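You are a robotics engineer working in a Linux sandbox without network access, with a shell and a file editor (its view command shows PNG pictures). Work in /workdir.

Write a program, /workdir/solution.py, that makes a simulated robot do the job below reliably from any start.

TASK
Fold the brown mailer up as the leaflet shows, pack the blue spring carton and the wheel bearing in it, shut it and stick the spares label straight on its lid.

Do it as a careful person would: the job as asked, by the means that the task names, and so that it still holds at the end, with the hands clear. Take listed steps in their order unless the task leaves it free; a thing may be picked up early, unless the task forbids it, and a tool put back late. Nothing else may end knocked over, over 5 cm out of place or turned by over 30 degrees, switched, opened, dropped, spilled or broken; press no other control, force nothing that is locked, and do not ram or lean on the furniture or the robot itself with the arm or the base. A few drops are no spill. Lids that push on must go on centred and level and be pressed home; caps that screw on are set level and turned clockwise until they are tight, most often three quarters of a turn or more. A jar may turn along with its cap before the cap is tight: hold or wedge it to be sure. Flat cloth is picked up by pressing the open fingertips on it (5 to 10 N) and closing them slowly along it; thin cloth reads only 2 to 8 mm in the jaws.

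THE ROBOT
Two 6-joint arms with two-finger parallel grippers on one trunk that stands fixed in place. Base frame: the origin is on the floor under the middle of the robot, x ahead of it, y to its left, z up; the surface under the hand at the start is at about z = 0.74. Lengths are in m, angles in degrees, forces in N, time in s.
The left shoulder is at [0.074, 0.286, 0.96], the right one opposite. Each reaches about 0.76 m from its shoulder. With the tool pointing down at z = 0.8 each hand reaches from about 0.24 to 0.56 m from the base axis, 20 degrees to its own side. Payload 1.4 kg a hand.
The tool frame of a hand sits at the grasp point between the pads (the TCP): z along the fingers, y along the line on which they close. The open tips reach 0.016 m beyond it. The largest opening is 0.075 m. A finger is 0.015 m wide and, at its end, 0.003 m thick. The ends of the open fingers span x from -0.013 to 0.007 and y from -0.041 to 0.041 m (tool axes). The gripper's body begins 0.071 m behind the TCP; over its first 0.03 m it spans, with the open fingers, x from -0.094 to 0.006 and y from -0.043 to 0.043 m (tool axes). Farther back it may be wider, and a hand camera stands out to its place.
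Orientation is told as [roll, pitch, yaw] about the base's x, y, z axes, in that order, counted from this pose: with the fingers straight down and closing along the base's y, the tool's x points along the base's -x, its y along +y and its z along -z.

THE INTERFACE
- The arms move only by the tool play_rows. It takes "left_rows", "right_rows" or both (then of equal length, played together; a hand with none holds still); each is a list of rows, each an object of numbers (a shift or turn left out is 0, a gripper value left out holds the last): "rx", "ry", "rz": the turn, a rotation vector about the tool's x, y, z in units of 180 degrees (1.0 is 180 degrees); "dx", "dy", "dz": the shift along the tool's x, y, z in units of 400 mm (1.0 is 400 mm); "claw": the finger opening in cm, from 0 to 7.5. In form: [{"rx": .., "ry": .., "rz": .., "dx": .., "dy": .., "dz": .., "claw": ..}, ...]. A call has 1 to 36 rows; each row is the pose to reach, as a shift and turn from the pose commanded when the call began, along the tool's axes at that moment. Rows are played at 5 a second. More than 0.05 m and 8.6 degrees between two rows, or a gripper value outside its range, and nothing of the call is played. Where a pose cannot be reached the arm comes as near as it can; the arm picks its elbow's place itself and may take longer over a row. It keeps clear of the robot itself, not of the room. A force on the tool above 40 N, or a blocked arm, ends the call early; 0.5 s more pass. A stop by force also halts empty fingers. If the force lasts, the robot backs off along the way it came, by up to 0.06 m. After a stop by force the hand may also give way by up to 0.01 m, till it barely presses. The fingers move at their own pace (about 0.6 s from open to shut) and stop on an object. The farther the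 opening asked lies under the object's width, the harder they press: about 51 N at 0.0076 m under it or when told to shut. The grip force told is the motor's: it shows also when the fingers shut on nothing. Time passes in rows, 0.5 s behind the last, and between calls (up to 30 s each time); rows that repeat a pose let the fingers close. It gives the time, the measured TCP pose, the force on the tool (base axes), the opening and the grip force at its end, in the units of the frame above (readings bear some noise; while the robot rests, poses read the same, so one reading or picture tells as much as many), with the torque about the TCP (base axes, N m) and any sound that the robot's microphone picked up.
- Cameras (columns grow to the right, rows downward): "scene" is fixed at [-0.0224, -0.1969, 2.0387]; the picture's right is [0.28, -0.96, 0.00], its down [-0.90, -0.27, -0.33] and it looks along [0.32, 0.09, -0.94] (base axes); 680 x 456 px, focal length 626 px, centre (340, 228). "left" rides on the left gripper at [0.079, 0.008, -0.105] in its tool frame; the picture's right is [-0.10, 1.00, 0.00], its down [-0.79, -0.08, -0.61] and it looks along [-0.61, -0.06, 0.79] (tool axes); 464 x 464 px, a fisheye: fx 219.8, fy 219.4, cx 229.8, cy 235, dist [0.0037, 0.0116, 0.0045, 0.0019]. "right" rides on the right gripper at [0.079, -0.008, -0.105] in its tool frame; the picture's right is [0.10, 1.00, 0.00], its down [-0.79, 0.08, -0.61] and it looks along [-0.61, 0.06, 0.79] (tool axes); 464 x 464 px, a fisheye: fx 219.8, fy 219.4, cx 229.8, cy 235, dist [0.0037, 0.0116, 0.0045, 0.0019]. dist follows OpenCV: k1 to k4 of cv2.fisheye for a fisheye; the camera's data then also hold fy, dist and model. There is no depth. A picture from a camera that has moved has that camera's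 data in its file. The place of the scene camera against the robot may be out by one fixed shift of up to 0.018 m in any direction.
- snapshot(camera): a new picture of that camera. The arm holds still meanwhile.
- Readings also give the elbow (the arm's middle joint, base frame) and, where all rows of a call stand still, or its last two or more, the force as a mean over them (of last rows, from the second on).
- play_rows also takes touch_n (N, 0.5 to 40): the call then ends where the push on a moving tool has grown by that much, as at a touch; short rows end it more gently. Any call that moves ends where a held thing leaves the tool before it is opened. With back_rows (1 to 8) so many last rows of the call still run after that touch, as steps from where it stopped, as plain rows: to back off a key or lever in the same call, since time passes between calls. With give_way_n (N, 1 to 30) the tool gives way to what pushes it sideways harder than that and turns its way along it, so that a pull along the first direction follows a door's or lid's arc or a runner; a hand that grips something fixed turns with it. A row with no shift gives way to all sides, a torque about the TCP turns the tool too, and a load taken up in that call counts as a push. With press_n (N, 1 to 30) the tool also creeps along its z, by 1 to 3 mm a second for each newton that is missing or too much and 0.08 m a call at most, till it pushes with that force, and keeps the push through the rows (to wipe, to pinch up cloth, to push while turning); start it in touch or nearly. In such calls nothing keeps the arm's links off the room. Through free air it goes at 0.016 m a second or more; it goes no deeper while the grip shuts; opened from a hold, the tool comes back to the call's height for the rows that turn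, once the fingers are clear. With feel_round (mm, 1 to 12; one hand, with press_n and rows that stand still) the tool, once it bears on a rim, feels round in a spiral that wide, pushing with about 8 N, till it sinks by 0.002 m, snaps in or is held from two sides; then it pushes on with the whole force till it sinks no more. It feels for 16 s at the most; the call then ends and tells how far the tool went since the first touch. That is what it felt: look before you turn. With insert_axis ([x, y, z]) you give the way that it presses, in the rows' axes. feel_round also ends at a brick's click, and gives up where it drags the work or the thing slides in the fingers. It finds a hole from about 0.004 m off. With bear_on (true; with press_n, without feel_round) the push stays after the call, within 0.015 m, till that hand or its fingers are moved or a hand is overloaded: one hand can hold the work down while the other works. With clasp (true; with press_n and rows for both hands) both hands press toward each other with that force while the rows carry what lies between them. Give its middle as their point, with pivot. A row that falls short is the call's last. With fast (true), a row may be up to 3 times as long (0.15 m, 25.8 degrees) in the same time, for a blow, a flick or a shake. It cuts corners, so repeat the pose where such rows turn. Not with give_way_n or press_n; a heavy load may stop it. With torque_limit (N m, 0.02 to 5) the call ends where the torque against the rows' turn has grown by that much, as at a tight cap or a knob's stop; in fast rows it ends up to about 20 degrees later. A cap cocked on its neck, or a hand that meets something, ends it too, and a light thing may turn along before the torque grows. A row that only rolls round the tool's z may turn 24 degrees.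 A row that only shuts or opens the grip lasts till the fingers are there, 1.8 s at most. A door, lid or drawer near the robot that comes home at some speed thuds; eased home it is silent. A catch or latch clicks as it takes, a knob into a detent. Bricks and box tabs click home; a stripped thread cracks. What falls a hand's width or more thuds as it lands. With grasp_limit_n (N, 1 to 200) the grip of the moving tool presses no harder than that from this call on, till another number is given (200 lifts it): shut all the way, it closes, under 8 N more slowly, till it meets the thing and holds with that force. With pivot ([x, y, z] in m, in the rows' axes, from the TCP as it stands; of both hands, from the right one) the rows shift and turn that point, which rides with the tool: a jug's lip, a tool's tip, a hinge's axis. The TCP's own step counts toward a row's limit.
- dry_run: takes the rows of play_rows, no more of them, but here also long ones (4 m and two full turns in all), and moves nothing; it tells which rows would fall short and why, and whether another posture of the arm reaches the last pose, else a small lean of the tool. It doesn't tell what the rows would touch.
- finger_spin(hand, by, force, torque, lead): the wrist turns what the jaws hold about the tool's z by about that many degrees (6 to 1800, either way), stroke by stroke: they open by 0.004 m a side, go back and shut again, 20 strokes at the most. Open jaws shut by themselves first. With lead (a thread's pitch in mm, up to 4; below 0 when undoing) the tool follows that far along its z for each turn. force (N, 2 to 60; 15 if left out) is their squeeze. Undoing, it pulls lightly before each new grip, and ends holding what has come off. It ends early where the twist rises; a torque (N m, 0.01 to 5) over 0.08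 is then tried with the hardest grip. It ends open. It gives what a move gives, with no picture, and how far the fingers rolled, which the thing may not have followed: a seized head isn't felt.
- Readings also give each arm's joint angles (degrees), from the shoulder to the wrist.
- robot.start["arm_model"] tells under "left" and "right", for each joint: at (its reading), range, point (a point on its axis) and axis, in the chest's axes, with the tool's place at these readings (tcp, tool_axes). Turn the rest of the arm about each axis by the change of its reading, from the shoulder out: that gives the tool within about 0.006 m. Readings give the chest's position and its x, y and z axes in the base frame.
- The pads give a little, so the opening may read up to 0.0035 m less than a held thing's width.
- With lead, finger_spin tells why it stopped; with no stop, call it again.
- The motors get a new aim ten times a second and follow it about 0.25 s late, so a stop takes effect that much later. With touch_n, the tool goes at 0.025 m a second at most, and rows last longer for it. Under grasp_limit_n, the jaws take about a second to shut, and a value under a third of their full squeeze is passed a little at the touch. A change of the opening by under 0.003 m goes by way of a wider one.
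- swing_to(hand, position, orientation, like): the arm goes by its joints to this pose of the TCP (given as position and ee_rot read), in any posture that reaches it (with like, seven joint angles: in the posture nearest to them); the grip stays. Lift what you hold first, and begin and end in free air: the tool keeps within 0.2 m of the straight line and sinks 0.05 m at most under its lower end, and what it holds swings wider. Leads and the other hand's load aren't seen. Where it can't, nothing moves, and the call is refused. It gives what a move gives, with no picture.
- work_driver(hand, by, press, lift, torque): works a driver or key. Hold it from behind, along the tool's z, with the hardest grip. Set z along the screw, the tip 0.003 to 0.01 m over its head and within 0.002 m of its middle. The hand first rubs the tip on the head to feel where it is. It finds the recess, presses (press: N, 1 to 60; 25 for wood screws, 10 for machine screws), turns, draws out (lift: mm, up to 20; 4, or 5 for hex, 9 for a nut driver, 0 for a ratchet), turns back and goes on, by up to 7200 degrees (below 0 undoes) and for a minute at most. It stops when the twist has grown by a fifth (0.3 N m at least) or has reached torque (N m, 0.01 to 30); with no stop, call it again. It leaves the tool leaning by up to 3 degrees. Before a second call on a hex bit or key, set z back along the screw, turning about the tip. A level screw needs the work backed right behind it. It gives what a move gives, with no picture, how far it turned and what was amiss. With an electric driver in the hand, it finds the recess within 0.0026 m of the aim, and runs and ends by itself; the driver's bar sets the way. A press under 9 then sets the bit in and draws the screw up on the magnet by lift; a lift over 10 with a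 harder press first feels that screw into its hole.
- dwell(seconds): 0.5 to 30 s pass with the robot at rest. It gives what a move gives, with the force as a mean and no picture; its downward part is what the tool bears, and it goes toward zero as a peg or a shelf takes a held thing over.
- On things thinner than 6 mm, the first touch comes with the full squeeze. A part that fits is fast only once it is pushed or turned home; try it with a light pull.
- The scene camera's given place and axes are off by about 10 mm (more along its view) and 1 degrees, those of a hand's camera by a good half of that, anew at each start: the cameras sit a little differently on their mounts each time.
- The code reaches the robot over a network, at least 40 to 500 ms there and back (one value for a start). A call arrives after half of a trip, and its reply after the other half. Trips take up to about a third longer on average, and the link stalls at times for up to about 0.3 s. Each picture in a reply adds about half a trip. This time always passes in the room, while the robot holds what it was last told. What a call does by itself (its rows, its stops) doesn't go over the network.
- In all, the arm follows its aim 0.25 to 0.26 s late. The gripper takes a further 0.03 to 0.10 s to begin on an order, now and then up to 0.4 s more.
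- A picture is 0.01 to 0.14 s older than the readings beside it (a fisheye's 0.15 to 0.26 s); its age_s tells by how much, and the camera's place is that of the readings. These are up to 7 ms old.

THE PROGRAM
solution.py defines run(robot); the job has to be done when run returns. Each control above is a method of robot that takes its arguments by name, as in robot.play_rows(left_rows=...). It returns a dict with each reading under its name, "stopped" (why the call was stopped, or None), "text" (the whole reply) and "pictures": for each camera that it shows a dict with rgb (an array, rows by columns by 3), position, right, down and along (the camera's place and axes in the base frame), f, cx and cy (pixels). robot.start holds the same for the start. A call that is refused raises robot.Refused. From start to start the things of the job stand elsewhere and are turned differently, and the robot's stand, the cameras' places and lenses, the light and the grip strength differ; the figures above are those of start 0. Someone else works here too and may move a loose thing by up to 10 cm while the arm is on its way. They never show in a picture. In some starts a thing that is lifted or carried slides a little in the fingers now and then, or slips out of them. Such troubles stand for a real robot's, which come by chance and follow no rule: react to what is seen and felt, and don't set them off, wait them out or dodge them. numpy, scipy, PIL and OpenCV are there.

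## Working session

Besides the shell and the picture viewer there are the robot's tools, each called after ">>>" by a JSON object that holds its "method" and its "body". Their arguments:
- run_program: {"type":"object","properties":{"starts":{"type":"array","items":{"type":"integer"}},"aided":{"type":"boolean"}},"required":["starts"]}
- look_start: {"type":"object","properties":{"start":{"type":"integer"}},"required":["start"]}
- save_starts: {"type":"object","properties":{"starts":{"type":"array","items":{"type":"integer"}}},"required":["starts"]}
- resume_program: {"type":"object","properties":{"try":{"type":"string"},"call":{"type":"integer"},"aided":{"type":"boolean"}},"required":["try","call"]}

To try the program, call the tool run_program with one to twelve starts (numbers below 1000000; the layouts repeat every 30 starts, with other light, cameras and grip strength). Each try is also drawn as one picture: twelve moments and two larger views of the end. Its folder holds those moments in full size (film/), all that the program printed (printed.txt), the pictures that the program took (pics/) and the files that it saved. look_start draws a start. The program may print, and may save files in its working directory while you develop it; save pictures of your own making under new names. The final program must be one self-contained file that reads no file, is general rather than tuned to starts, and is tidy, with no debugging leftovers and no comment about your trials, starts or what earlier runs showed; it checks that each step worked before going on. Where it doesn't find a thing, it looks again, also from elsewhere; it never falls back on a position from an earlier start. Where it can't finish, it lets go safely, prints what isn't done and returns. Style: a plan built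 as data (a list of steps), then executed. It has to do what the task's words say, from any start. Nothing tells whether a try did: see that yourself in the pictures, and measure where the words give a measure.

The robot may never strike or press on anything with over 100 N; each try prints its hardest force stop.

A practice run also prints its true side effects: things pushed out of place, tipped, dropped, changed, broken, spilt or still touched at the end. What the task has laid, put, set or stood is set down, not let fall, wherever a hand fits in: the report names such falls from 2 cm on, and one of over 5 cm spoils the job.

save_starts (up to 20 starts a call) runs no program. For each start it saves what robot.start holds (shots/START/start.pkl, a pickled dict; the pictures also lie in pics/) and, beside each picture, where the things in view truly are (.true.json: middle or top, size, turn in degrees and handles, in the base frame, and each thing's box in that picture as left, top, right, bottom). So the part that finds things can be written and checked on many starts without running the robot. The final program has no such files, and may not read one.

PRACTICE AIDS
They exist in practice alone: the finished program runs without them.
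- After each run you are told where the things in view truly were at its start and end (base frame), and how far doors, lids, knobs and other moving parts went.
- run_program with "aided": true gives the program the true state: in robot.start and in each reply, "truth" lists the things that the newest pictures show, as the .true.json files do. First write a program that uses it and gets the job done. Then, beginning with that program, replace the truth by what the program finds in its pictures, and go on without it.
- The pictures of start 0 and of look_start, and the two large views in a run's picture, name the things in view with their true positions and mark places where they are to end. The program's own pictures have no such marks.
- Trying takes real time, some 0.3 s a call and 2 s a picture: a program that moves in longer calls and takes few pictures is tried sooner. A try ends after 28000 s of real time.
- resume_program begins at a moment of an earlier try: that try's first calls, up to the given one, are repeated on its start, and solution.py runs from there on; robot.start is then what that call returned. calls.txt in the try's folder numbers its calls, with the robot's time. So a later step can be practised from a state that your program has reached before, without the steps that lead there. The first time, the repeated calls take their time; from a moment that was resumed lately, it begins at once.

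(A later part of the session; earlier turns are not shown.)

```bash
cd /workdir && cat src/core.py src/tips.py src/mailer.py
```

```text
from collections import namedtuple
from copy import copy
from functools import cache
from itertools import chain, product

import cv2
import numpy as np
from scipy.ndimage import gaussian_filter, map_coordinates, minimum_filter
from scipy.spatial import ConvexHull
from scipy.spatial.distance import cdist
from scipy.spatial.transform import Rotation

SIDES = ("left", "right")
DOWN = np.diag([-1.0, 1.0, -1.0])
UP = np.array([0.0, 0.0, 1.0])
TABLE = 0.74
TIP = 0.016


# ---------------------------------------------------------------- geometry

def unit(v):
    v = np.asarray(v, float)
    return v / np.linalg.norm(v)


def turn(axis, degrees):
    """Rotation matrix about a unit axis."""
    x, y, z = axis
    k = np.array([[0, -z, y], [z, 0, -x], [-y, x, 0]])
    a = np.radians(degrees)
    return np.eye(3) + np.sin(a) * k + (1 - np.cos(a)) * k @ k


def attitude(yaw=0.0, pitch=0.0, roll=0.0):
    """Tool axes for angles counted from the fingers-down pose."""
    return turn((0, 0, 1), yaw) @ turn((0, 1, 0), pitch) @ turn((1, 0, 0), roll) @ DOWN


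def frame(rotation=None, position=(0, 0, 0)):
    t = np.eye(4)
    if rotation is not None:
        t[:3, :3] = rotation
    t[:3, 3] = position
    return t


def inverse(t):
    return frame(t[:3, :3].T, -t[:3, :3].T @ t[:3, 3])


def carry(t, points):
    return np.asarray(points, float) @ t[:3, :3].T + t[:3, 3]


def about(axis, point, degrees):
    r = turn(axis, degrees)
    return frame(r, np.asarray(point) - r @ point)


def placed(x, y, yaw):
    return frame(turn(UP, yaw), (x, y, TABLE))


def heading(t):
    return np.degrees(np.arctan2(t[1, 0], t[0, 0]))


def cos_sin(degrees):
    return np.cos(np.radians(degrees)), np.sin(np.radians(degrees))


def steps(first, last, most):
    return np.linspace(first, last, int(np.ceil(abs(last - first) / most)) + 1)


def rotvec(rotation):
    return Rotation.from_matrix(rotation).as_rotvec()


def nudge(v):
    """Frame of a shift v[:3] and a rotation vector v[3:]."""
    return frame(Rotation.from_rotvec(v[3:6]).as_matrix(), v[:3])


def blend(a, b, share):
    w = rotvec(a[:3, :3].T @ b[:3, :3])
    return frame(a[:3, :3] @ Rotation.from_rotvec(w * share).as_matrix(),
                 a[:3, 3] + share * (b[:3, 3] - a[:3, 3]))


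def apart(a, b):
    """Distance (m) and angle (degrees) between two frames."""
    return (np.linalg.norm(a[:3, 3] - b[:3, 3]),
            np.degrees(np.linalg.norm(rotvec(a[:3, :3].T @ b[:3, :3]))))


def wrap(degrees):
    return (degrees + 180.0) % 360.0 - 180.0


# -------------------------------------------------------------- kinematics

def tool_reading(reply, side):
    roll, pitch, yaw = reply[side + "_ee_rot"]
    return frame(attitude(yaw, pitch, roll), reply[side + "_position"])


class Chain:
    """One arm's six joints, from the model that the robot gives at the start."""

    def __init__(self, start, side):
        model = start["arm_model"][side]
        keep = [i for i, a in enumerate(model["axis"]) if np.linalg.norm(a) > 0.5]
        self.keep = keep
        self.at = np.array(model["at"])[keep]
        self.limits = np.array(model["range"])[keep]
        self.axes = [unit(model["axis"][i]) for i in keep]
        chest = np.array(start["chest position"])
        self.points = [np.array(model["point"][i]) + chest for i in keep]
        u, _, v = np.linalg.svd(np.array(model["tool_axes"]).T)
        self.tool = frame(u @ v, np.array(model["tcp"]) + chest)
        wrist = self.points[5] + self.axes[5] * ((self.points[4] - self.points[5]) @ self.axes[5])
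        self.wrist = carry(inverse(self.tool), wrist)
        out = unit((wrist - self.points[0]) * (1, 1, 0))
        plane = np.array([((p - self.points[0]) @ out, p[2]) for p in (*self.points[1:4], wrist)])
        self.shoulder, self.lengths = plane[0], np.linalg.norm(np.diff(plane, axis=0), axis=1)
        self.zero = self.angles(self.tool)
        self.senses = np.sign(wrap(self.angles(self.forward(self.at + 2.0)) - self.zero))

    def links(self, q):
        t, out = np.eye(4), []
        for axis, point, angle in zip(self.axes, self.points, q - self.at):
            t = t @ about(axis, point, angle)
            out.append(t)
        return out

    def forward(self, q):
        return self.links(q)[-1] @ self.tool

    def jacobian(self, q):
        links = self.links(q)
        tool = links[-1] @ self.tool
        axes = np.array([t[:3, :3] @ a for t, a in zip(links, self.axes)])
        points = np.array([carry(t, p) for t, p in zip(links, self.points)])
        return tool, np.hstack([np.cross(axes, tool[:3, 3] - points), axes]).T

    def weight_torque(self, q):
        """The torque of the arm's own weight about each joint (N m)."""
        links = self.links(q)
        points = np.array([carry(t, p) for t, p in zip(links, self.points)])
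        axes = np.array([t[:3, :3] @ a for t, a in zip(links, self.axes)])
        centres = np.array([points[0], *(points[1:4] + points[2:5]) / 2, points[5],
                            carry(links[-1] @ self.tool, (-0.04, 0, -0.085))])
        masses = np.array([0.0, 1.47, 0.98, 0.47, 0.4, 0.55])
        moments = np.cumsum((centres * masses[:, None])[::-1], 0)[::-1]
        levers = moments - points * np.cumsum(masses[::-1])[::-1, None]
        return -9.81 * (levers[:, 1] * axes[:, 0] - levers[:, 0] * axes[:, 1])

    def angles(self, tool):
        """The six angles that make up a posture, each from a zero of its own (degrees)."""
        wrist = carry(tool, self.wrist)
        bearing = np.arctan2(*(wrist - self.points[0])[1::-1])
        out = np.array([np.cos(bearing), np.sin(bearing), 0.0])
        across, fingers = np.cross(UP, out), tool[:3, 2]
        dip = np.arctan2(-fingers[2], fingers @ out)
        upper, fore, last = self.lengths
        reach = (wrist - self.points[0]) @ out - self.shoulder[0] - last * np.cos(dip)
        rise = wrist[2] - self.shoulder[1] + last * np.sin(dip)
        bend = np.arccos(np.clip((reach ** 2 + rise ** 2 - upper ** 2 - fore ** 2) / (2 * upper * fore), -1, 1))
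        lift = -np.arctan2(rise, reach) - np.arctan2(fore * np.sin(bend), upper + fore * np.cos(bend))
        swivel = np.sin(dip) * out + np.cos(dip) * UP
        roll = np.arctan2(swivel @ tool[:3, 1], -swivel @ tool[:3, 0])
        return np.degrees([bearing, lift, bend, dip - lift - bend, np.arcsin(fingers @ across), roll])

    def solve(self, goal):
        """Joint angles for a pose of the tool, whether or not the joints go that far."""
        return self.at + self.senses * wrap(self.angles(goal) - self.zero)

    def slack(self, q):
        """By how many degrees each joint keeps off its nearer end."""
        return np.minimum(q - self.limits[:, 0], self.limits[:, 1] - q)

    def spare(self, q):
        """How much farther the arm would reach if its elbow were straight (m)."""
        bend = self.zero[2] + self.senses[2] * (q[2] - self.at[2])
        return self.lengths[:2].sum() * (1 - np.cos(np.radians(bend) / 2))


# ----------------------------------------------------------------- cameras

class View:
    """A picture with its lens and its place."""

    def __init__(self, data):
        self.rgb = np.asarray(data["rgb"])
        u, _, v = np.linalg.svd(np.array([data["right"], data["down"], data["along"]], float).T)
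        self.pose = frame(u @ v, data["position"])
        self.f = np.array([data["f"], data.get("fy", data["f"])], float)
        self.centre = np.array([data["cx"], data["cy"]], float)
        self.dist = np.array(data["dist"], float) if "dist" in data else None

    def bend(self, angle):
        k, a = self.dist, angle * angle
        return angle * (1 + a * (k[0] + a * (k[1] + a * (k[2] + a * k[3]))))

    def pixels(self, local):
        """Pixels of points given in the camera's own frame."""
        if self.dist is None:
            return local[..., :2] / np.maximum(local[..., 2:], 1e-6) * self.f + self.centre
        r = np.linalg.norm(local[..., :2], axis=-1, keepdims=True) + 1e-12
        return local[..., :2] / r * self.bend(np.arctan2(r, local[..., 2:])) * self.f + self.centre

    def project(self, points):
        return self.pixels(carry(inverse(self.pose), points))

    def rays(self, pixels):
        """Unit rays, in the camera's own frame."""
        xy = (np.asarray(pixels, float) - self.centre) / self.f
        r = np.linalg.norm(xy, axis=-1, keepdims=True) + 1e-12
        if self.dist is None:
            angle = np.arctan(r)
        else:
            angle = np.minimum(r, 1.6)
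            for _ in range(8):
                angle -= 0.8 * (self.bend(angle) - np.minimum(r, 1.6))
        return np.concatenate([xy / r * np.sin(angle), np.cos(angle)], -1)

    def onto(self, pixels, height):
        rays = self.rays(pixels) @ self.pose[:3, :3].T
        return self.pose[:3, 3] + rays * ((height - self.pose[2, 3]) / rays[..., 2:])


# Outlines of the two open fingertips in the left hand's picture, in pixels from each tip's end.
TIP_OUTLINES = ([(5.0, 30.0), (4.8, 14.0), (1.8, 0.6), (-1.8, 0.0), (-18.8, 28.0)],
                [(19.5, 27.5), (1.8, 0.0), (-1.9, 0.7), (-2.3, 16.0), (-0.8, 30.0)])
TIP_CORNER = np.array([0.0059, 0.0392, 0.016])


def sample(image, pixels):
    return cv2.remap(image, pixels[..., 0].astype("f4"), pixels[..., 1].astype("f4"),
                     cv2.INTER_LINEAR, borderMode=cv2.BORDER_REPLICATE)


def find_tip(shade, outline, guess):
    """Pixel of a dark fingertip's end near the guess, and how well its outline stands out."""
    points, normals = [], []
    for a, b in zip(outline[:-1], outline[1:]):
        length = np.linalg.norm(b - a)
        count = int(length) if length > 5 else 14
        points += [a + (b - a) * (k + 0.5) / count for k in range(count)]
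        normals += [np.array([a[1] - b[1], b[0] - a[0]]) / length] * count
    points, normals = np.array(points), np.array(normals)
    normals *= np.sign(((points - [0, 20]) * normals).sum(1).mean())
    best = np.asarray(guess, float)
    for reach, step in ((26, 1.0), (1.5, 0.15)):
        ticks = np.arange(-reach, reach + step / 2, step)
        shifts = best + np.stack(np.meshgrid(ticks, ticks), -1).reshape(-1, 2)
        at = shifts[:, None] + points
        inner, outer = sample(shade, at - 0.8 * normals), sample(shade, at + 0.8 * normals)
        score = (np.clip(outer - inner, -0.2, None) / (outer + inner + 10)).mean(1) if step == 1 else (outer - inner).mean(1)
        if step == 1:
            quality = score.max()
        best = shifts[score.argmax()]
    return best, quality


def find_tips(view, mount, side):
    """Pixels of the two open fingertips; the first is the one on the tool's -y."""
    shade = cv2.GaussianBlur(view.rgb[..., :2].astype("f4").mean(-1), (0, 0), 0.6)
    outlines = [np.array(o) for o in TIP_OUTLINES]
    if side == "right":
        outlines = [o * [-1, 1] for o in outlines[::-1]]
    corners = np.array([TIP_CORNER * [1, -1, 1], TIP_CORNER])
    guesses = view.pixels(carry(inverse(mount), corners))
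    found = [find_tip(shade, o, g) for o, g in zip(outlines, guesses)]
    return np.array([f[0] for f in found]), min(f[1] for f in found), corners


# -------------------------------------------------------------- the mailer

CARD = 0.003


def both_halves(half):
    return half + [(-x, y) for x, y in half[::-1]]


def die_line():
    """Each panel of the blank: parent, a point on its crease, the way it runs, outline (mm).

    The mailer's own frame: x to its right, y toward its lid, z up from under its floor.
    """
    panels = {
        "floor": (None, (0, 0), (0, 1), both_halves([(93.3, -56.5), (93.3, 56.5)])),
        "front wall": ("floor", (0, -56.5), (0, -1), both_halves(
            [(3, -106.5), (8, -110.5), (10, -115.5), (90, -115.5), (90, -56.5)])),
        "back wall": ("floor", (0, 56.5), (0, 1), both_halves([(90, 56.5), (90, 115.7)])),
        "lid": ("back wall", (0, 115.7), (0, 1), both_halves([(82, 115.7), (82, 225)])),
        "tuck flap": ("lid", (0, 225), (0, 1), both_halves([(77, 225), (77, 260), (72, 273), (60, 279)])),
    }
    ear = [(90, 60), (139, 61), (142, 64), (142, 99), (118, 111.5), (90, 113)]
    inner = [(159.2, 53.4), (217, 52), (217, 41), (221.5, 40), (221.5, 20), (217, 19)]
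    sides = {
        "front ear": ("front wall", (90, -85), [(x, -y) for x, y in ear]),
        "back ear": ("back wall", (90, 85), ear),
        "outer wall": ("floor", (93.3, 0), [(93.3, -58), (152.4, -58), (152.4, 58), (93.3, 58)]),
        "wall top": ("outer wall", (152.4, 0), [(152.4, -53.5), (159.2, -53.4), (159.2, 53.4), (152.4, 53.5)]),
        "inner wall": ("wall top", (159.2, 0), inner + [(x, -y) for x, y in inner[::-1]]),
        "lid wing": ("lid", (82, 170), [(82, 118), (100, 126), (118, 143), (132, 168), (132, 203), (82, 219)]),
    }
    for side, sign in (("left", -1), ("right", 1)):
        for name, (parent, (x, y), outline) in sides.items():
            parent = f"{side} {parent}" if parent in sides else parent
            panels[f"{side} {name}"] = (parent, (sign * x, y), (sign, 0), [(sign * a, b) for a, b in outline])
    return panels


class Blank:
    """The mailer as panels on creases, with points along the panels' edges."""

    def __init__(self):
        panels = die_line()
        self.names = list(panels)
        self.index = {name: k for k, name in enumerate(self.names)}
        self.parents = [self.index.get(p[0]) for p in panels.values()]
        self.pivots = np.array([(*p[1], 1.5) for p in panels.values()]) / 1000
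        self.runs = np.array([(*p[2], 0.0) for p in panels.values()])
        self.axes = np.cross(self.runs, UP)
        self.outlines = [np.array(p[3], float) / 1000 for p in panels.values()]
        self.moved_by = np.eye(len(panels), dtype=bool)
        for k, parent in enumerate(self.parents):
            if parent is not None:
                self.moved_by[k] |= self.moved_by[parent]
        self.chart = np.full((1201, 1201), -1, np.int32)
        for k, outline in enumerate(self.outlines):
            cv2.fillPoly(self.chart, [np.round(outline * 2000 + 600).astype(np.int32)], k)
        hulls = [ConvexHull(outline).equations for outline in self.outlines]
        self.hulls = np.array([np.resize(hull, (max(map(len, hulls)), 3)) for hull in hulls])
        edges = [(k, *e) for k, outline in enumerate(self.outlines) for e in self.along(outline)]
        self.owner = np.array([e[0] for e in edges])
        self.points = np.array([e[1] for e in edges])
        self.normals = np.array([e[2] for e in edges])
        self.neighbour = self.panel_at(self.points + 0.0008 * self.normals)

    @staticmethod
    def along(outline, step=0.005):
        after = np.roll(outline, -1, 0)
        sense = np.sign((outline[:, 0] * after[:, 1] - outline[:, 1] * after[:, 0]).sum())
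        for a, b in zip(outline, after):
            count = int(np.linalg.norm(b - a) / step)
            way = unit(b - a)
            for k in range(count if count > 1 else 0):
                yield (*(a + (b - a) * (k + 0.5) / count), 0.0), (sense * way[1], -sense * way[0], 0.0)

    def panel_at(self, flat):
        cell = np.clip(np.round(flat[..., :2] * 2000 + 600), 0, 1200).astype(int)
        return self.chart[cell[..., 1], cell[..., 0]]

    def frames(self, pose, folds):
        """For each panel, the frame that takes its place in the flat blank to where it is."""
        out = [pose]
        for k in range(1, len(self.names)):
            out.append(out[self.parents[k]] @ about(self.axes[k], self.pivots[k], folds[k]))
        return np.array(out)

    def rim(self, frames):
        owners = frames[self.owner]
        return np.einsum("nij,nj->ni", owners[:, :3, :3], self.points) + owners[:, :3, 3]

    def distances(self, frames, points):
        """For each panel, how far the points are from it."""
        local = (points - frames[:, None, :3, 3]) @ frames[:, :3, :3]
        beside = (local[..., :2] @ self.hulls[..., :2].transpose(0, 2, 1) + self.hulls[:, None, :, 2]).max(-1)
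        return np.hypot(np.maximum(beside, 0), np.maximum(np.abs(local[..., 2] - CARD / 2) - CARD / 2, 0))

    def hits(self, frames, eye, rays):
        """The first panel that each ray meets (-1 for none), and how far off."""
        first, depth = np.full(len(rays), -1), np.full(len(rays), np.inf)
        for k, panel in enumerate(frames):
            origin, ways = carry(inverse(panel), eye), rays @ panel[:3, :3]
            for level in (0.0, CARD / 2, CARD):
                t = (level - origin[2]) / (ways[:, 2] + 1e-12)
                met = (t > 0) & (t < depth) & (self.panel_at(origin + ways * t[:, None]) == k)
                first[met], depth[met] = k, t[met]
        return first, depth


BLANK = Blank()
```

```bash
cd /workdir && cat src/world.py src/sight.py src/find.py src/clear.py
```

```text
# --------------------------------------------------- what is known, and how well

STIFFNESS = np.array([80.0, 80.0, 80.0, 10.0, 10.0, 10.0])
OFFSET, SAG, BASE, MOUNT, DRIFT = slice(0, 6), slice(6, 12), slice(12, 18), slice(18, 24), slice(24, 30)
ARM_SPREAD = np.r_[[2.0] * 6, 0.01, 0.05, 0.1, 0.3, 0.4, 0.01, [0.002] * 3, [0.004] * 3,
                   [0.004] * 3, [0.008] * 3, [0.0008] * 3, [0.004] * 3]
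ARM_SAG = np.array([0.0, 0.0, 0.0, 0.4, 0.0, 0.0])
PART = {"left": np.arange(0, 30), "right": np.arange(30, 60), "scene": np.arange(60, 66),
        "box": np.arange(66, 72), "folds": np.arange(72, 72 + len(BLANK.names))}


def twist(before, after):
    """The small motion from one frame to another, as shift and turn about the origin."""
    spin = after[:3, :3] @ before[:3, :3].T - np.eye(3)
    w = np.array([spin[2, 1] - spin[1, 2], spin[0, 2] - spin[2, 0], spin[1, 0] - spin[0, 1]]) / 2
    return np.r_[after[:3, 3] - before[:3, 3] - np.cross(w, before[:3, 3]), w]


class World:
    """One Kalman filter over the arms' errors, the cameras' places and the mailer's shape."""

    def __init__(self, start):
        self.chains = {s: Chain(start, s) for s in SIDES}
        self.mounts = {s: inverse(tool_reading(start, s)) @ View(start["pictures"][s]).pose for s in SIDES}
        self.last_seen = {s: self.chains[s].at.copy() for s in SIDES}
        spread = np.r_[ARM_SPREAD, ARM_SPREAD, [0.012] * 3, [0.02] * 3, [1e-4] * 6, [0.1] * len(BLANK.names)]
        self.x = np.zeros(len(spread))
        self.cov = np.diag(spread ** 2)
        for side in SIDES:
            self.x[PART[side][SAG]] = ARM_SAG

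    def box(self, x=None):
        v = (self.x if x is None else x)[PART["box"]]
        return frame(turn(UP, v[5]) @ turn((0, 1, 0), v[4]) @ turn((1, 0, 0), v[3]), v[:3] + TABLE * UP)

    def panels(self, x=None):
        return BLANK.frames(self.box(x), (self.x if x is None else x)[PART["folds"]])

    def supposing(self, box, folds):
        angles = [folds.get(name, angle) for name, angle in zip(BLANK.names, self.x[PART["folds"]])]
        return BLANK.frames(self.box() if box is None else box, angles)

    def fold(self, name):
        return self.x[PART["folds"][BLANK.index[name]]]

    def forget(self, entries, values, spreads):
        self.x[entries] = values
        self.cov[entries, :] = self.cov[:, entries] = 0.0
        self.cov[entries, entries] = np.square(spreads)

    def put_box(self, x, y, yaw, shift=0.005, spin=2.0):
        self.forget(PART["box"], (x, y, 0, 0, 0, yaw), (shift, shift, 0.0007, 0.3, 0.3, spin))

    def loosen_box(self, shift, spin):
        """Allow for the mailer having slid by about so much."""
        entries = PART["box"][[0, 1, 5]]
        self.cov[entries, entries] += np.square((shift, shift, spin))

    def loosened(self, shift, spin):
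        twin = copy(self)
        twin.cov = self.cov.copy()
        twin.loosen_box(shift, spin)
        return twin

    def moved(self, box):
        """The state with the mailer at another place."""
        x = self.x.copy()
        x[PART["box"][[0, 1, 5]]] += (*(box - self.box())[:2, 3], wrap(heading(box) - heading(self.box())))
        return x

    def put_fold(self, name, angle, spread):
        self.forget(PART["folds"][[BLANK.index[name]]], angle, spread)

    def joint_error(self, side, q, v):
        return v[OFFSET] + v[SAG] * self.chains[side].weight_torque(q)

    def nearness(self, side, q):
        return 0.9 * np.exp(-np.square(q - self.last_seen[side]).sum() / (2 * 25.0 ** 2))

    def true_tool(self, side, q, x=None, fresh=False):
        """Where the tool truly is at these joint readings."""
        v = (self.x if x is None else x)[PART[side]]
        drift = v[DRIFT] * (1.0 if fresh else self.nearness(side, q))
        return nudge(v[BASE]) @ self.chains[side].forward(q + self.joint_error(side, q, v)) @ nudge(drift)

    def readings_for(self, side, goal):
        """Joint readings at which the tool truly is at the goal."""
        chain, v = self.chains[side], self.x[PART[side]]
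        goal = inverse(nudge(v[BASE])) @ goal
        q = chain.solve(goal) - v[OFFSET]
        exact = chain.solve(goal @ inverse(nudge(v[DRIFT] * self.nearness(side, q))))
        return exact - self.joint_error(side, exact - self.joint_error(side, q, v), v)

    def mount(self, side, x):
        v = x[PART[side]][MOUNT]
        return frame(None, v[:3]) @ self.mounts[side] @ nudge(np.r_[0, 0, 0, v[3:]])

    def camera(self, shot, x=None):
        x = self.x if x is None else x
        if shot.camera == "scene":
            return shot.given @ nudge(x[PART["scene"]])
        return self.true_tool(shot.camera, shot.joints, x, True) @ self.mount(shot.camera, x)

    def arrive(self, shot):
        """Let the part of an arm's error that belongs to one posture fade with the way since."""
        if shot.camera in SIDES:
            keep, entries = self.nearness(shot.camera, shot.joints), PART[shot.camera][DRIFT]
            self.x[entries] *= keep
            self.cov[entries, :] *= keep
            self.cov[:, entries] *= keep
            self.cov[entries, entries] += (1 - keep ** 2) * ARM_SPREAD[DRIFT] ** 2
            self.last_seen[shot.camera] = shot.joints

    def twists(self, shot, x):
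        """For each panel, how it moves against the camera with each entry of the state."""
        out = np.zeros((len(BLANK.names), 6, len(x)))
        camera, box, panels = self.camera(shot, x), self.box(x), self.panels(x)
        for k in np.r_[PART[shot.camera], PART["box"]]:
            y = x.copy()
            y[k] += 1e-5
            moved = twist(box, self.box(y)) if k in PART["box"] else -twist(camera, self.camera(shot, y))
            out[:, :, k] = moved / 1e-5
        for k in range(1, len(panels)):
            axis = panels[k][:3, :3] @ BLANK.axes[k] * np.radians(1)
            out[BLANK.moved_by[:, k], :, PART["folds"][k]] = np.r_[
                np.cross(carry(panels[k], BLANK.pivots[k]), axis), axis]
        return out

    def posterior(self, jac, weights):
        return np.linalg.solve(np.eye(len(self.x)) + self.cov @ (jac.T * weights) @ jac, self.cov)

    def absorb(self, x, cov):
        self.x, self.cov = x, (cov + cov.T) / 2

    def see_fingertips(self, shot):
        """Fix a hand camera's place on its mount from the open fingertips in its picture."""
        side = shot.camera
        found, quality, corners = find_tips(shot, self.mount(side, self.x), side)
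        if quality < 0.1:
            return False

        def expected(x):
            return shot.pixels(carry(inverse(self.mount(side, x)), corners)).ravel()

        x = self.x.copy()
        for _ in range(3):
            jac = np.zeros((4, len(x)))
            for k in PART[side][MOUNT]:
                jac[:, k] = (expected(x + 1e-5 * np.eye(len(x))[k]) - expected(x)) / 1e-5
            weights = np.full(4, 0.3 ** -2)
            cov = self.posterior(jac, weights)
            x = self.x + cov @ (jac.T * weights) @ (found.ravel() - expected(x) + jac @ (x - self.x))
        self.absorb(x, cov)
        return True


# ------------------------------------------------- following the mailer's edges

class Shot(View):
    """A picture, with what the edge search needs of it."""

    def __init__(self, data, camera, world):
        super().__init__(data)
        self.camera, self.given = camera, self.pose
        if camera in SIDES:
            self.joints = world.chains[camera].solve(self.given @ inverse(world.mounts[camera]))
        smooth = cv2.GaussianBlur(self.rgb.astype("f4"), (0, 0), 0.7)
        self.light, self.blue = smooth.mean(-1), smooth[..., 2].copy()
        self.warmth = np.log((smooth[..., 0] + 6) / (smooth[..., 2] + 6))
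        self.smooth, self.white = smooth, None
        self.hidden = np.zeros(self.light.shape, "f4")

    def table_colour(self):
        """The colour of the bare table, which the picture has to show much of."""
        x, y = np.meshgrid(np.arange(0.34, 0.62, 0.01), np.arange(-0.5, 0.5, 0.01))
        pixels = self.project(np.stack([x, y, 0 * x + TABLE], -1))
        colours = sample(self.smooth, pixels)[self.inside(pixels) & (sample(self.hidden, pixels) == 0)]
        low, high = np.percentile(colours[:, 2], (72, 92))
        return np.median(colours[(colours[:, 2] >= low) & (colours[:, 2] <= high)], 0)

    def hide(self, centres, radii):
        """Rule out what these balls cover."""
        local = carry(inverse(self.pose), centres)
        room = np.square(local).sum(1) - np.square(radii)
        ahead = room > np.square(radii)
        height, width = self.light.shape
        rays = self.rays(np.stack(np.meshgrid(np.arange(0.5, width, 2), np.arange(0.5, height, 2)), -1))
        covered = (rays @ local[ahead].T > np.sqrt(room[ahead])).any(-1)
        self.hidden = np.maximum(self.hidden, cv2.resize(covered.astype("f4"), (width, height)))

    def evidence(self, colour):
        """For each pixel, whether it has this colour (1) or not (-1); 0 where it can't tell."""
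        red, green, blue = np.moveaxis(np.log((self.smooth + 4) / (self.white + 4)), -1, 0)
        light = self.light / self.white.mean()
        lit = np.clip((light - 0.15) / 0.1, 0, 1)
        redness, warmth = red - green, red - blue
        if colour == "card":
            value = np.minimum.reduce([(redness - 0.09) / 0.03, (0.4 - redness) / 0.05, (0.62 - green + blue) / 0.1])
        elif colour == "pale":
            value = (0.07 - redness) / 0.04
        elif colour == "table":
            value = np.minimum((0.06 - redness) / 0.03, (light - 0.4) / 0.1)
            lit = 1 - np.clip(self.evidence("card"), 0, 1) * 0.5
        elif colour == "dark":
            value, lit = (0.48 - light) / 0.14, 1
        else:
            value = (-warmth - 0.3) / 0.15 if colour == "blue" else (redness - 0.33) / 0.1
            lit = np.clip((light - 0.08) / 0.08, 0, 1)
        return (np.clip(value, -1, 1) * lit * (1 - self.hidden)).astype("f4")

    def inside(self, pixels, margin=6):
        height, width = self.light.shape
        ok = (pixels > margin).all(-1) & (pixels < np.array([width, height]) - margin).all(-1)
        return ok & (np.linalg.norm(pixels - self.centre, axis=-1) < 228 if self.dist is not None else True)


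class Edges:
    """The edges of the mailer that a picture should show, for one guess of the state."""

    def __init__(self, world, shot, x):
        panels, camera = world.panels(x), world.camera(shot, x)
        eye, owners = camera[:3, 3], panels[BLANK.owner]
        axes = owners[:, :3, :3]
        local_eye = np.einsum("nji,nj->ni", axes, eye - owners[:, :3, 3])
        cut_seen = ((local_eye - BLANK.points) * BLANK.normals).sum(1) > 0
        level = np.where((local_eye[:, 2] > CARD / 2) != cut_seen, CARD, 0.0)
        points = np.einsum("nij,nj->ni", axes, BLANK.points + level[:, None] * UP) + owners[:, :3, 3]
        ways = np.einsum("nij,nj->ni", axes, np.cross(UP, BLANK.normals))
        into = np.einsum("nij,nj->ni", axes, -0.002 * BLANK.normals + (CARD / 2 - level[:, None]) * UP)
        to_camera = inverse(camera)
        pixels = shot.pixels(carry(to_camera, points))
        slopes = np.stack([(shot.pixels(carry(to_camera, points + 1e-5 * e)) - pixels) / 1e-5 for e in np.eye(3)], -1)
        along = np.einsum("nij,nj->ni", slopes, ways)
        across = np.c_[along[:, 1], -along[:, 0]] / (np.linalg.norm(along, axis=1, keepdims=True) + 1e-9)
        across *= -np.sign((across * np.einsum("nij,nj->ni", slopes, into)).sum(1))[:, None]

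        def behind(offset):
            return BLANK.hits(panels, eye, shot.rays(pixels + offset * across) @ camera[:3, :3].T)[0]

        own, near, far = behind(-1.2), behind(1.5), behind(5.0)
        keep = shot.inside(pixels) & (carry(to_camera, points)[:, 2] > 0) & (np.linalg.norm(along, axis=1) > 120)
        keep &= (own == BLANK.owner) & (near < 0) & (far < 0) & (sample(shot.hidden, pixels[None])[0] == 0)
        self.owner, self.pixels, self.across = BLANK.owner[keep], pixels[keep], across[keep]
        pull = np.einsum("ni,nij->nj", across, slopes)[keep]
        self.wrench = np.c_[pull, np.cross(points[keep], pull)]

    def jacobian(self, twists):
        return np.einsum("ni,nij->nj", self.wrench, twists[self.owner])

    def search(self, shot, reach):
        """How far across each edge the picture has it (pixels), and whether it was found."""
        ticks = np.arange(-np.ceil(reach.max()) - 3, np.ceil(reach.max()) + 3.01, 0.5)
        at = self.pixels[:, None] + self.across[:, None] * ticks[:, None]
        blue, warmth, light = sample(shot.blue, at), sample(shot.warmth, at), sample(shot.light, at)
        step = blue[:, 8:-4] - blue[:, 4:-8]
        ticks = ticks[6:-6]
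        score = step * (warmth[:, :-12] - warmth[:, 12:] > 0.15) * (light[:, 12:] > light[:, :-12])
        score *= (light[:, :-12] > 0.2 * light[:, 12:]) * (np.abs(ticks) <= reach[:, None])
        best = np.clip((score * np.exp(-0.5 * (ticks / reach[:, None]) ** 2)).argmax(1), 1, len(ticks) - 2)
        rows = np.arange(len(best))
        before, peak, after = (step[rows, best + k] for k in (-1, 0, 1))
        found = (score[rows, best] > 10) & (peak >= np.maximum(before, after) - 1)
        return ticks[best] + 0.5 * np.clip(0.5 * (before - after) / (before - 2 * peak + after - 1e-6), -1, 1), found


def cover(world, shot, x):
    """By how many pixels the card outweighs the table inside the mailer's outline."""
    local = carry(inverse(world.camera(shot, x)), BLANK.rim(world.panels(x)))
    pixels = np.round(np.clip(shot.pixels(local), -500, 1200) * 4).astype(np.int32)
    outline = np.zeros(shot.light.shape, "f4")
    for k in range(len(BLANK.names)):
        rim = pixels[(BLANK.owner == k) & (local[:, 2] > 0)]
        if len(rim) > 2:
            cv2.fillPoly(outline, [rim], 1, shift=2)
    return (outline * shot.evidence("card")).sum()


Fit = namedtuple("Fit", "x cov count share surprise cover")


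def follow_edges(world, shot, x=None, limit=30.0):
    """Fit the state to a picture, beginning at x and searching so many pixels at the most.

    The fit tells how many edge points agree, their share of those that agree or disagree, and how unlikely the change is.
    """
    x = world.x.copy() if x is None else x.copy()
    twists = world.twists(shot, x)
    for _ in range(7):
        edges = Edges(world, shot, x)
        if len(edges.owner) < 8:
            return Fit(world.x, world.cov, 0, 0.0, 0.0, -np.inf)
        jac = edges.jacobian(twists)
        doubt = np.sqrt(np.maximum(np.einsum("ni,ni->n", jac @ world.cov, jac), 0))
        reach = np.clip(2.5 * doubt + 2, 2.5, limit)
        offsets, found = edges.search(shot, reach)
        target, change = offsets + jac @ (x - world.x), x - world.x
        for scale in (1.0, 0.5, 0.25, 0.15, 0.15):
            weights = found / (1 + ((target - jac @ change) / np.maximum(0.7, scale * reach)) ** 2) / 1.5 ** 2
            cov = world.posterior(jac, weights)
            change = cov @ (jac.T * weights) @ target
        x, limit = world.x + change, max(3.0, min(limit, reach.max()) * 0.6)
    agree = found & (np.abs(target - jac @ change) < 1.2)
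    inner, outer = sample(shot.evidence("card"), edges.pixels + edges.across * [[[-2.0]], [[4.0]]])
    disagree = ~agree & ((inner < -0.5) | (outer > 0.5))
    return Fit(x, cov, agree.sum(), agree.sum() / (agree.sum() + disagree.sum() + 1),
               change @ np.linalg.solve(world.cov, change), cover(world, shot, x))


# ------------------------------------------------------- finding things in a picture

ITEMS = {"carton": (0.085, 0.045, 0.019), "bearing": (0.047, 0.047, 0.017)}
LABEL = (0.06, 0.09, 0.0)
FEEDER, FEEDER_MIDDLE = (0.12, 0.118, 0.075), (0.0, 0.038, -0.0375)
LEAFLET_LEAN = 36.0

Looks = namedtuple("Looks", "colour parts height swing cell")
Match = namedtuple("Match", "pose score agreement")


def corners(size, middle=(0, 0, 0)):
    return np.array(list(product((-0.5, 0.5), repeat=3))) * size + middle


def disc(radius, height):
    return np.array([(*np.multiply(radius, cos_sin(a)), height) for a in range(0, 360, 15)])


def printed(*points):
    """Points on the leaflet, given in mm to the left and up the sheet from the middle of its foot."""
    cos, sin = cos_sin(LEAFLET_LEAN)
    return np.array([(up * sin, left, up * cos) for left, up in points]) / 1000


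# Each part is a convex patch with the colour (1), without it (-1) or unknown (0); around them the colour is absent.
LOOKS = {
    "carton": Looks("blue", [(corners(ITEMS["carton"]), 1)], 0.0095, 90, 0.0045),
    "bearing": Looks("red", [(disc(0.019, 0.0085), 1), (disc(0.012, 0.0085), -1)], 0.0085, 0, 0.002),
    "feeder": Looks("dark", [(corners((0.12, 0.11, 0.075), FEEDER_MIDDLE), 1), (corners(LABEL), -1)], 0.075, 180, 0.005),
    "label": Looks("pale", [(corners(LABEL), 1)], 0.0622, 15, 0.002),
    "leaflet": Looks("card", [(printed((157, 40), (157, 55), (125, 78), (49, 52), (49, 37), (82, 7)), 1),
                              (printed((-44, 7), (-44, 74), (-158, 74), (-158, 7)), 1),
                              (printed((-95, 16), (-95, 66), (-130, 66), (-130, 16)), -1)], 0.0, 15, 0.005),
    "table": Looks("table", [(corners((0.04, 1.0, 0), (-0.02, 0, 0)), -1), (corners((0.04, 1.0, 0), (0.02, 0, 0)), 1),
                             (corners((0.04, 1.0, 0), (0.06, 0, 0)), 0), (corners((0.04, 1.0, 0), (-0.06, 0, 0)), 0)], 0.0, 8, 0.008),
}


def mailer_looks(world):
    panels = inverse(world.box()) @ world.panels()
    return Looks("card", [(carry(p, np.c_[o, 0 * o[:, 0]]), 1) for p, o in zip(panels, BLANK.outlines)], 0.0, 180, 0.009)


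def match(shot, looks, pose, reach, spins, cell):
    """The best place of a thing within reach (m) of a pose, among these turns, in a picture laid flat at its height."""
    eye, middle = shot.pose[:3, 3], pose[:3, 3]

    def flattened(points):
        return (eye - middle + (points - eye) * (middle[2] - eye[2]) / np.minimum(points[:, 2:] - eye[2], -0.04))[:, :2] / cell

    poses = [pose @ frame(turn(UP, spin)) for spin in spins]
    patches = [[flattened(carry(p, points)) for points, _ in looks.parts] for p in poses]
    border = int(np.ceil(2 * looks.cell / cell))
    half = min(int(max(np.abs(patch).max() for group in patches for patch in group)) + border + 1, 220)
    far = np.ceil(np.broadcast_to(reach, 2) / cell).astype(int)
    x, y = np.meshgrid(*(np.arange(-half - n, half + n + 1) * cell for n in far))
    local = carry(inverse(shot.pose), middle + np.stack([x, y, 0 * x], -1))
    pixels = shot.pixels(local)
    seen = sample(shot.evidence(looks.colour), pixels) * (shot.inside(pixels, 1) & (local[..., 2] > 0))
    best = Match(pose, -1.0, 0.0)
    for turned, group in zip(poses, patches):
        kernel, covered = np.zeros((2, 2 * half + 1, 2 * half + 1), "f4")
        for patch, (_, weight) in zip(group, looks.parts):
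            hull = cv2.convexHull(np.round((patch + half) * 16).astype(np.int32))
            cv2.fillConvexPoly(kernel, hull, weight, shift=4)
            cv2.fillConvexPoly(covered, hull, 1, shift=4)
        kernel -= cv2.dilate(covered, cv2.getStructuringElement(cv2.MORPH_ELLIPSE, (2 * border + 1,) * 2)) - covered
        sides = [np.maximum(sign * kernel, 0) for sign in (1, -1)]
        kernel = (sides[0] / (sides[0].sum() + 1) - sides[1] / (sides[1].sum() + 1)) / 2
        scores = cv2.matchTemplate(seen, kernel, cv2.TM_CCORR)
        if scores.max() > best.score:
            rows, columns = np.nonzero(scores > scores.max() - 0.001)
            row, column = np.unravel_index(scores.argmax(), scores.shape)
            near = np.hypot(rows - row, columns - column) < 4
            shift = (np.array([columns[near].mean(), rows[near].mean()]) - far) * cell
            known = np.abs(seen[row:row + len(kernel), column:column + len(kernel)] * kernel).sum()
            best = Match(frame(None, (*shift, 0)) @ turned, scores.max(), scores.max() / (known + 1e-6))
    return best


def locate(shot, looks, pose, reach, swing=None, rounds=3):
    """Search for a thing, from coarse to fine."""
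    size = max(np.linalg.norm(points[:, :2], axis=1).max() for points, _ in looks.parts)
    swing, cell = looks.swing if swing is None else min(swing, looks.swing), looks.cell
    for _ in range(rounds):
        step = np.degrees(1.5 * cell / size)
        found = match(shot, looks, pose, reach, steps(-swing, swing, step), cell)
        pose, reach, swing, cell = found.pose, 3 * cell, min(swing, 1.2 * step), cell / 2.5
    return found


# ------------------------------------------------------------ room for the arms

def hand_balls():
    """Balls that fill a shut hand (x, y, z, radius), and the finger that each rides on (or 0)."""
    balls = []
    for finger in (-1, 1):
        for z in (14, 6, -4, -16, -30, -44, -57):
            radius = 1.5 + 0.125 * (16 - z)
            for x in np.linspace(6 - radius, radius - 2 - 0.77 * (16 - z), 2 if z > -10 else 3):
                balls.append((x, finger * radius, z, radius, finger))
        balls.append((-84, finger * 10, -64, 10, finger))
    balls += [(x, y, -80, 12, 0) for x in (-82, -56, -31, -6) for y in (-45, -15, 15, 45)]
    balls += [(-44, 0, -115, 31, 0), (-44, 0, -142, 31, 0), (-44, 0, -168, 38, 0)]
    balls += [(15, 0, -130, 8, 0), (40, 0, -123, 8, 0), (62, 0, -117, 8, 0), (86, 0, -112, 22, 0)]
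    balls = np.array(balls, float)
    return balls[:, :3] / 1000, balls[:, 3] / 1000, balls[:, 4]


HAND_CENTRES, HAND_RADII, HAND_FINGER = hand_balls()
ARM_RADII = np.array([0.036, 0.036, 0.042, 0.036, 0.036, 0.042, 0.048, 0.055])
RADII = np.r_[HAND_RADII, ARM_RADII]
WIDE_RADII = np.r_[HAND_RADII + 0.011, ARM_RADII + (0.011, 0.011, 0.014, 0.018, 0.02, 0.02, 0.016, 0.011)]
IS_FINGER = np.r_[HAND_FINGER != 0, np.zeros(len(ARM_RADII), bool)]


def arm_balls(chain, q, tool, gap):
    """Centres of the balls that fill a hand and its forearm."""
    links = chain.links(q)
    elbow, knuckle = carry(links[2], chain.points[2]), carry(links[3], chain.points[3])
    wrist = carry(tool, chain.wrist)
    outward = np.cross(links[3][:3, :3] @ chain.axes[3] * chain.senses[3], wrist - knuckle) / chain.lengths[2]
    arm = [wrist - 0.05 * outward, (wrist + knuckle) / 2 - 0.04 * outward, *np.linspace(knuckle, elbow, 6)]
    hand = carry(tool, HAND_CENTRES + np.outer(HAND_FINGER, (0, gap / 2, 0)))
    return np.vstack([hand, arm])


SHAPES = {**{name: (size, frame()) for name, size in ITEMS.items()},
          "feeder": (FEEDER, frame(None, FEEDER_MIDDLE)),
          "leaflet": ((0.02, 0.44, 0.3), frame(turn((0, 1, 0), LEAFLET_LEAN)) @ frame(None, (0, 0, 0.15))),
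          "beam": ((0.316, 1.6, 0.085), frame())}


class Block:
    """A box-shaped thing in the room."""

    def __init__(self, name, pose):
        size, offset = SHAPES[name]
        self.name, self.pose, self.body, self.size = name, pose, pose @ offset, np.array(size)

    def distance(self, points):
        out = np.abs((points - self.body[:3, 3]) @ self.body[:3, :3]) - self.size / 2
        return np.linalg.norm(np.maximum(out, 0), axis=-1) + np.minimum(out.max(-1), 0)


BEAM = Block("beam", frame(None, (0.0, 0.0, 0.8225)))


def trunk_distance(points):
    return np.minimum(BEAM.distance(points), points[:, 0] - 0.09)
```

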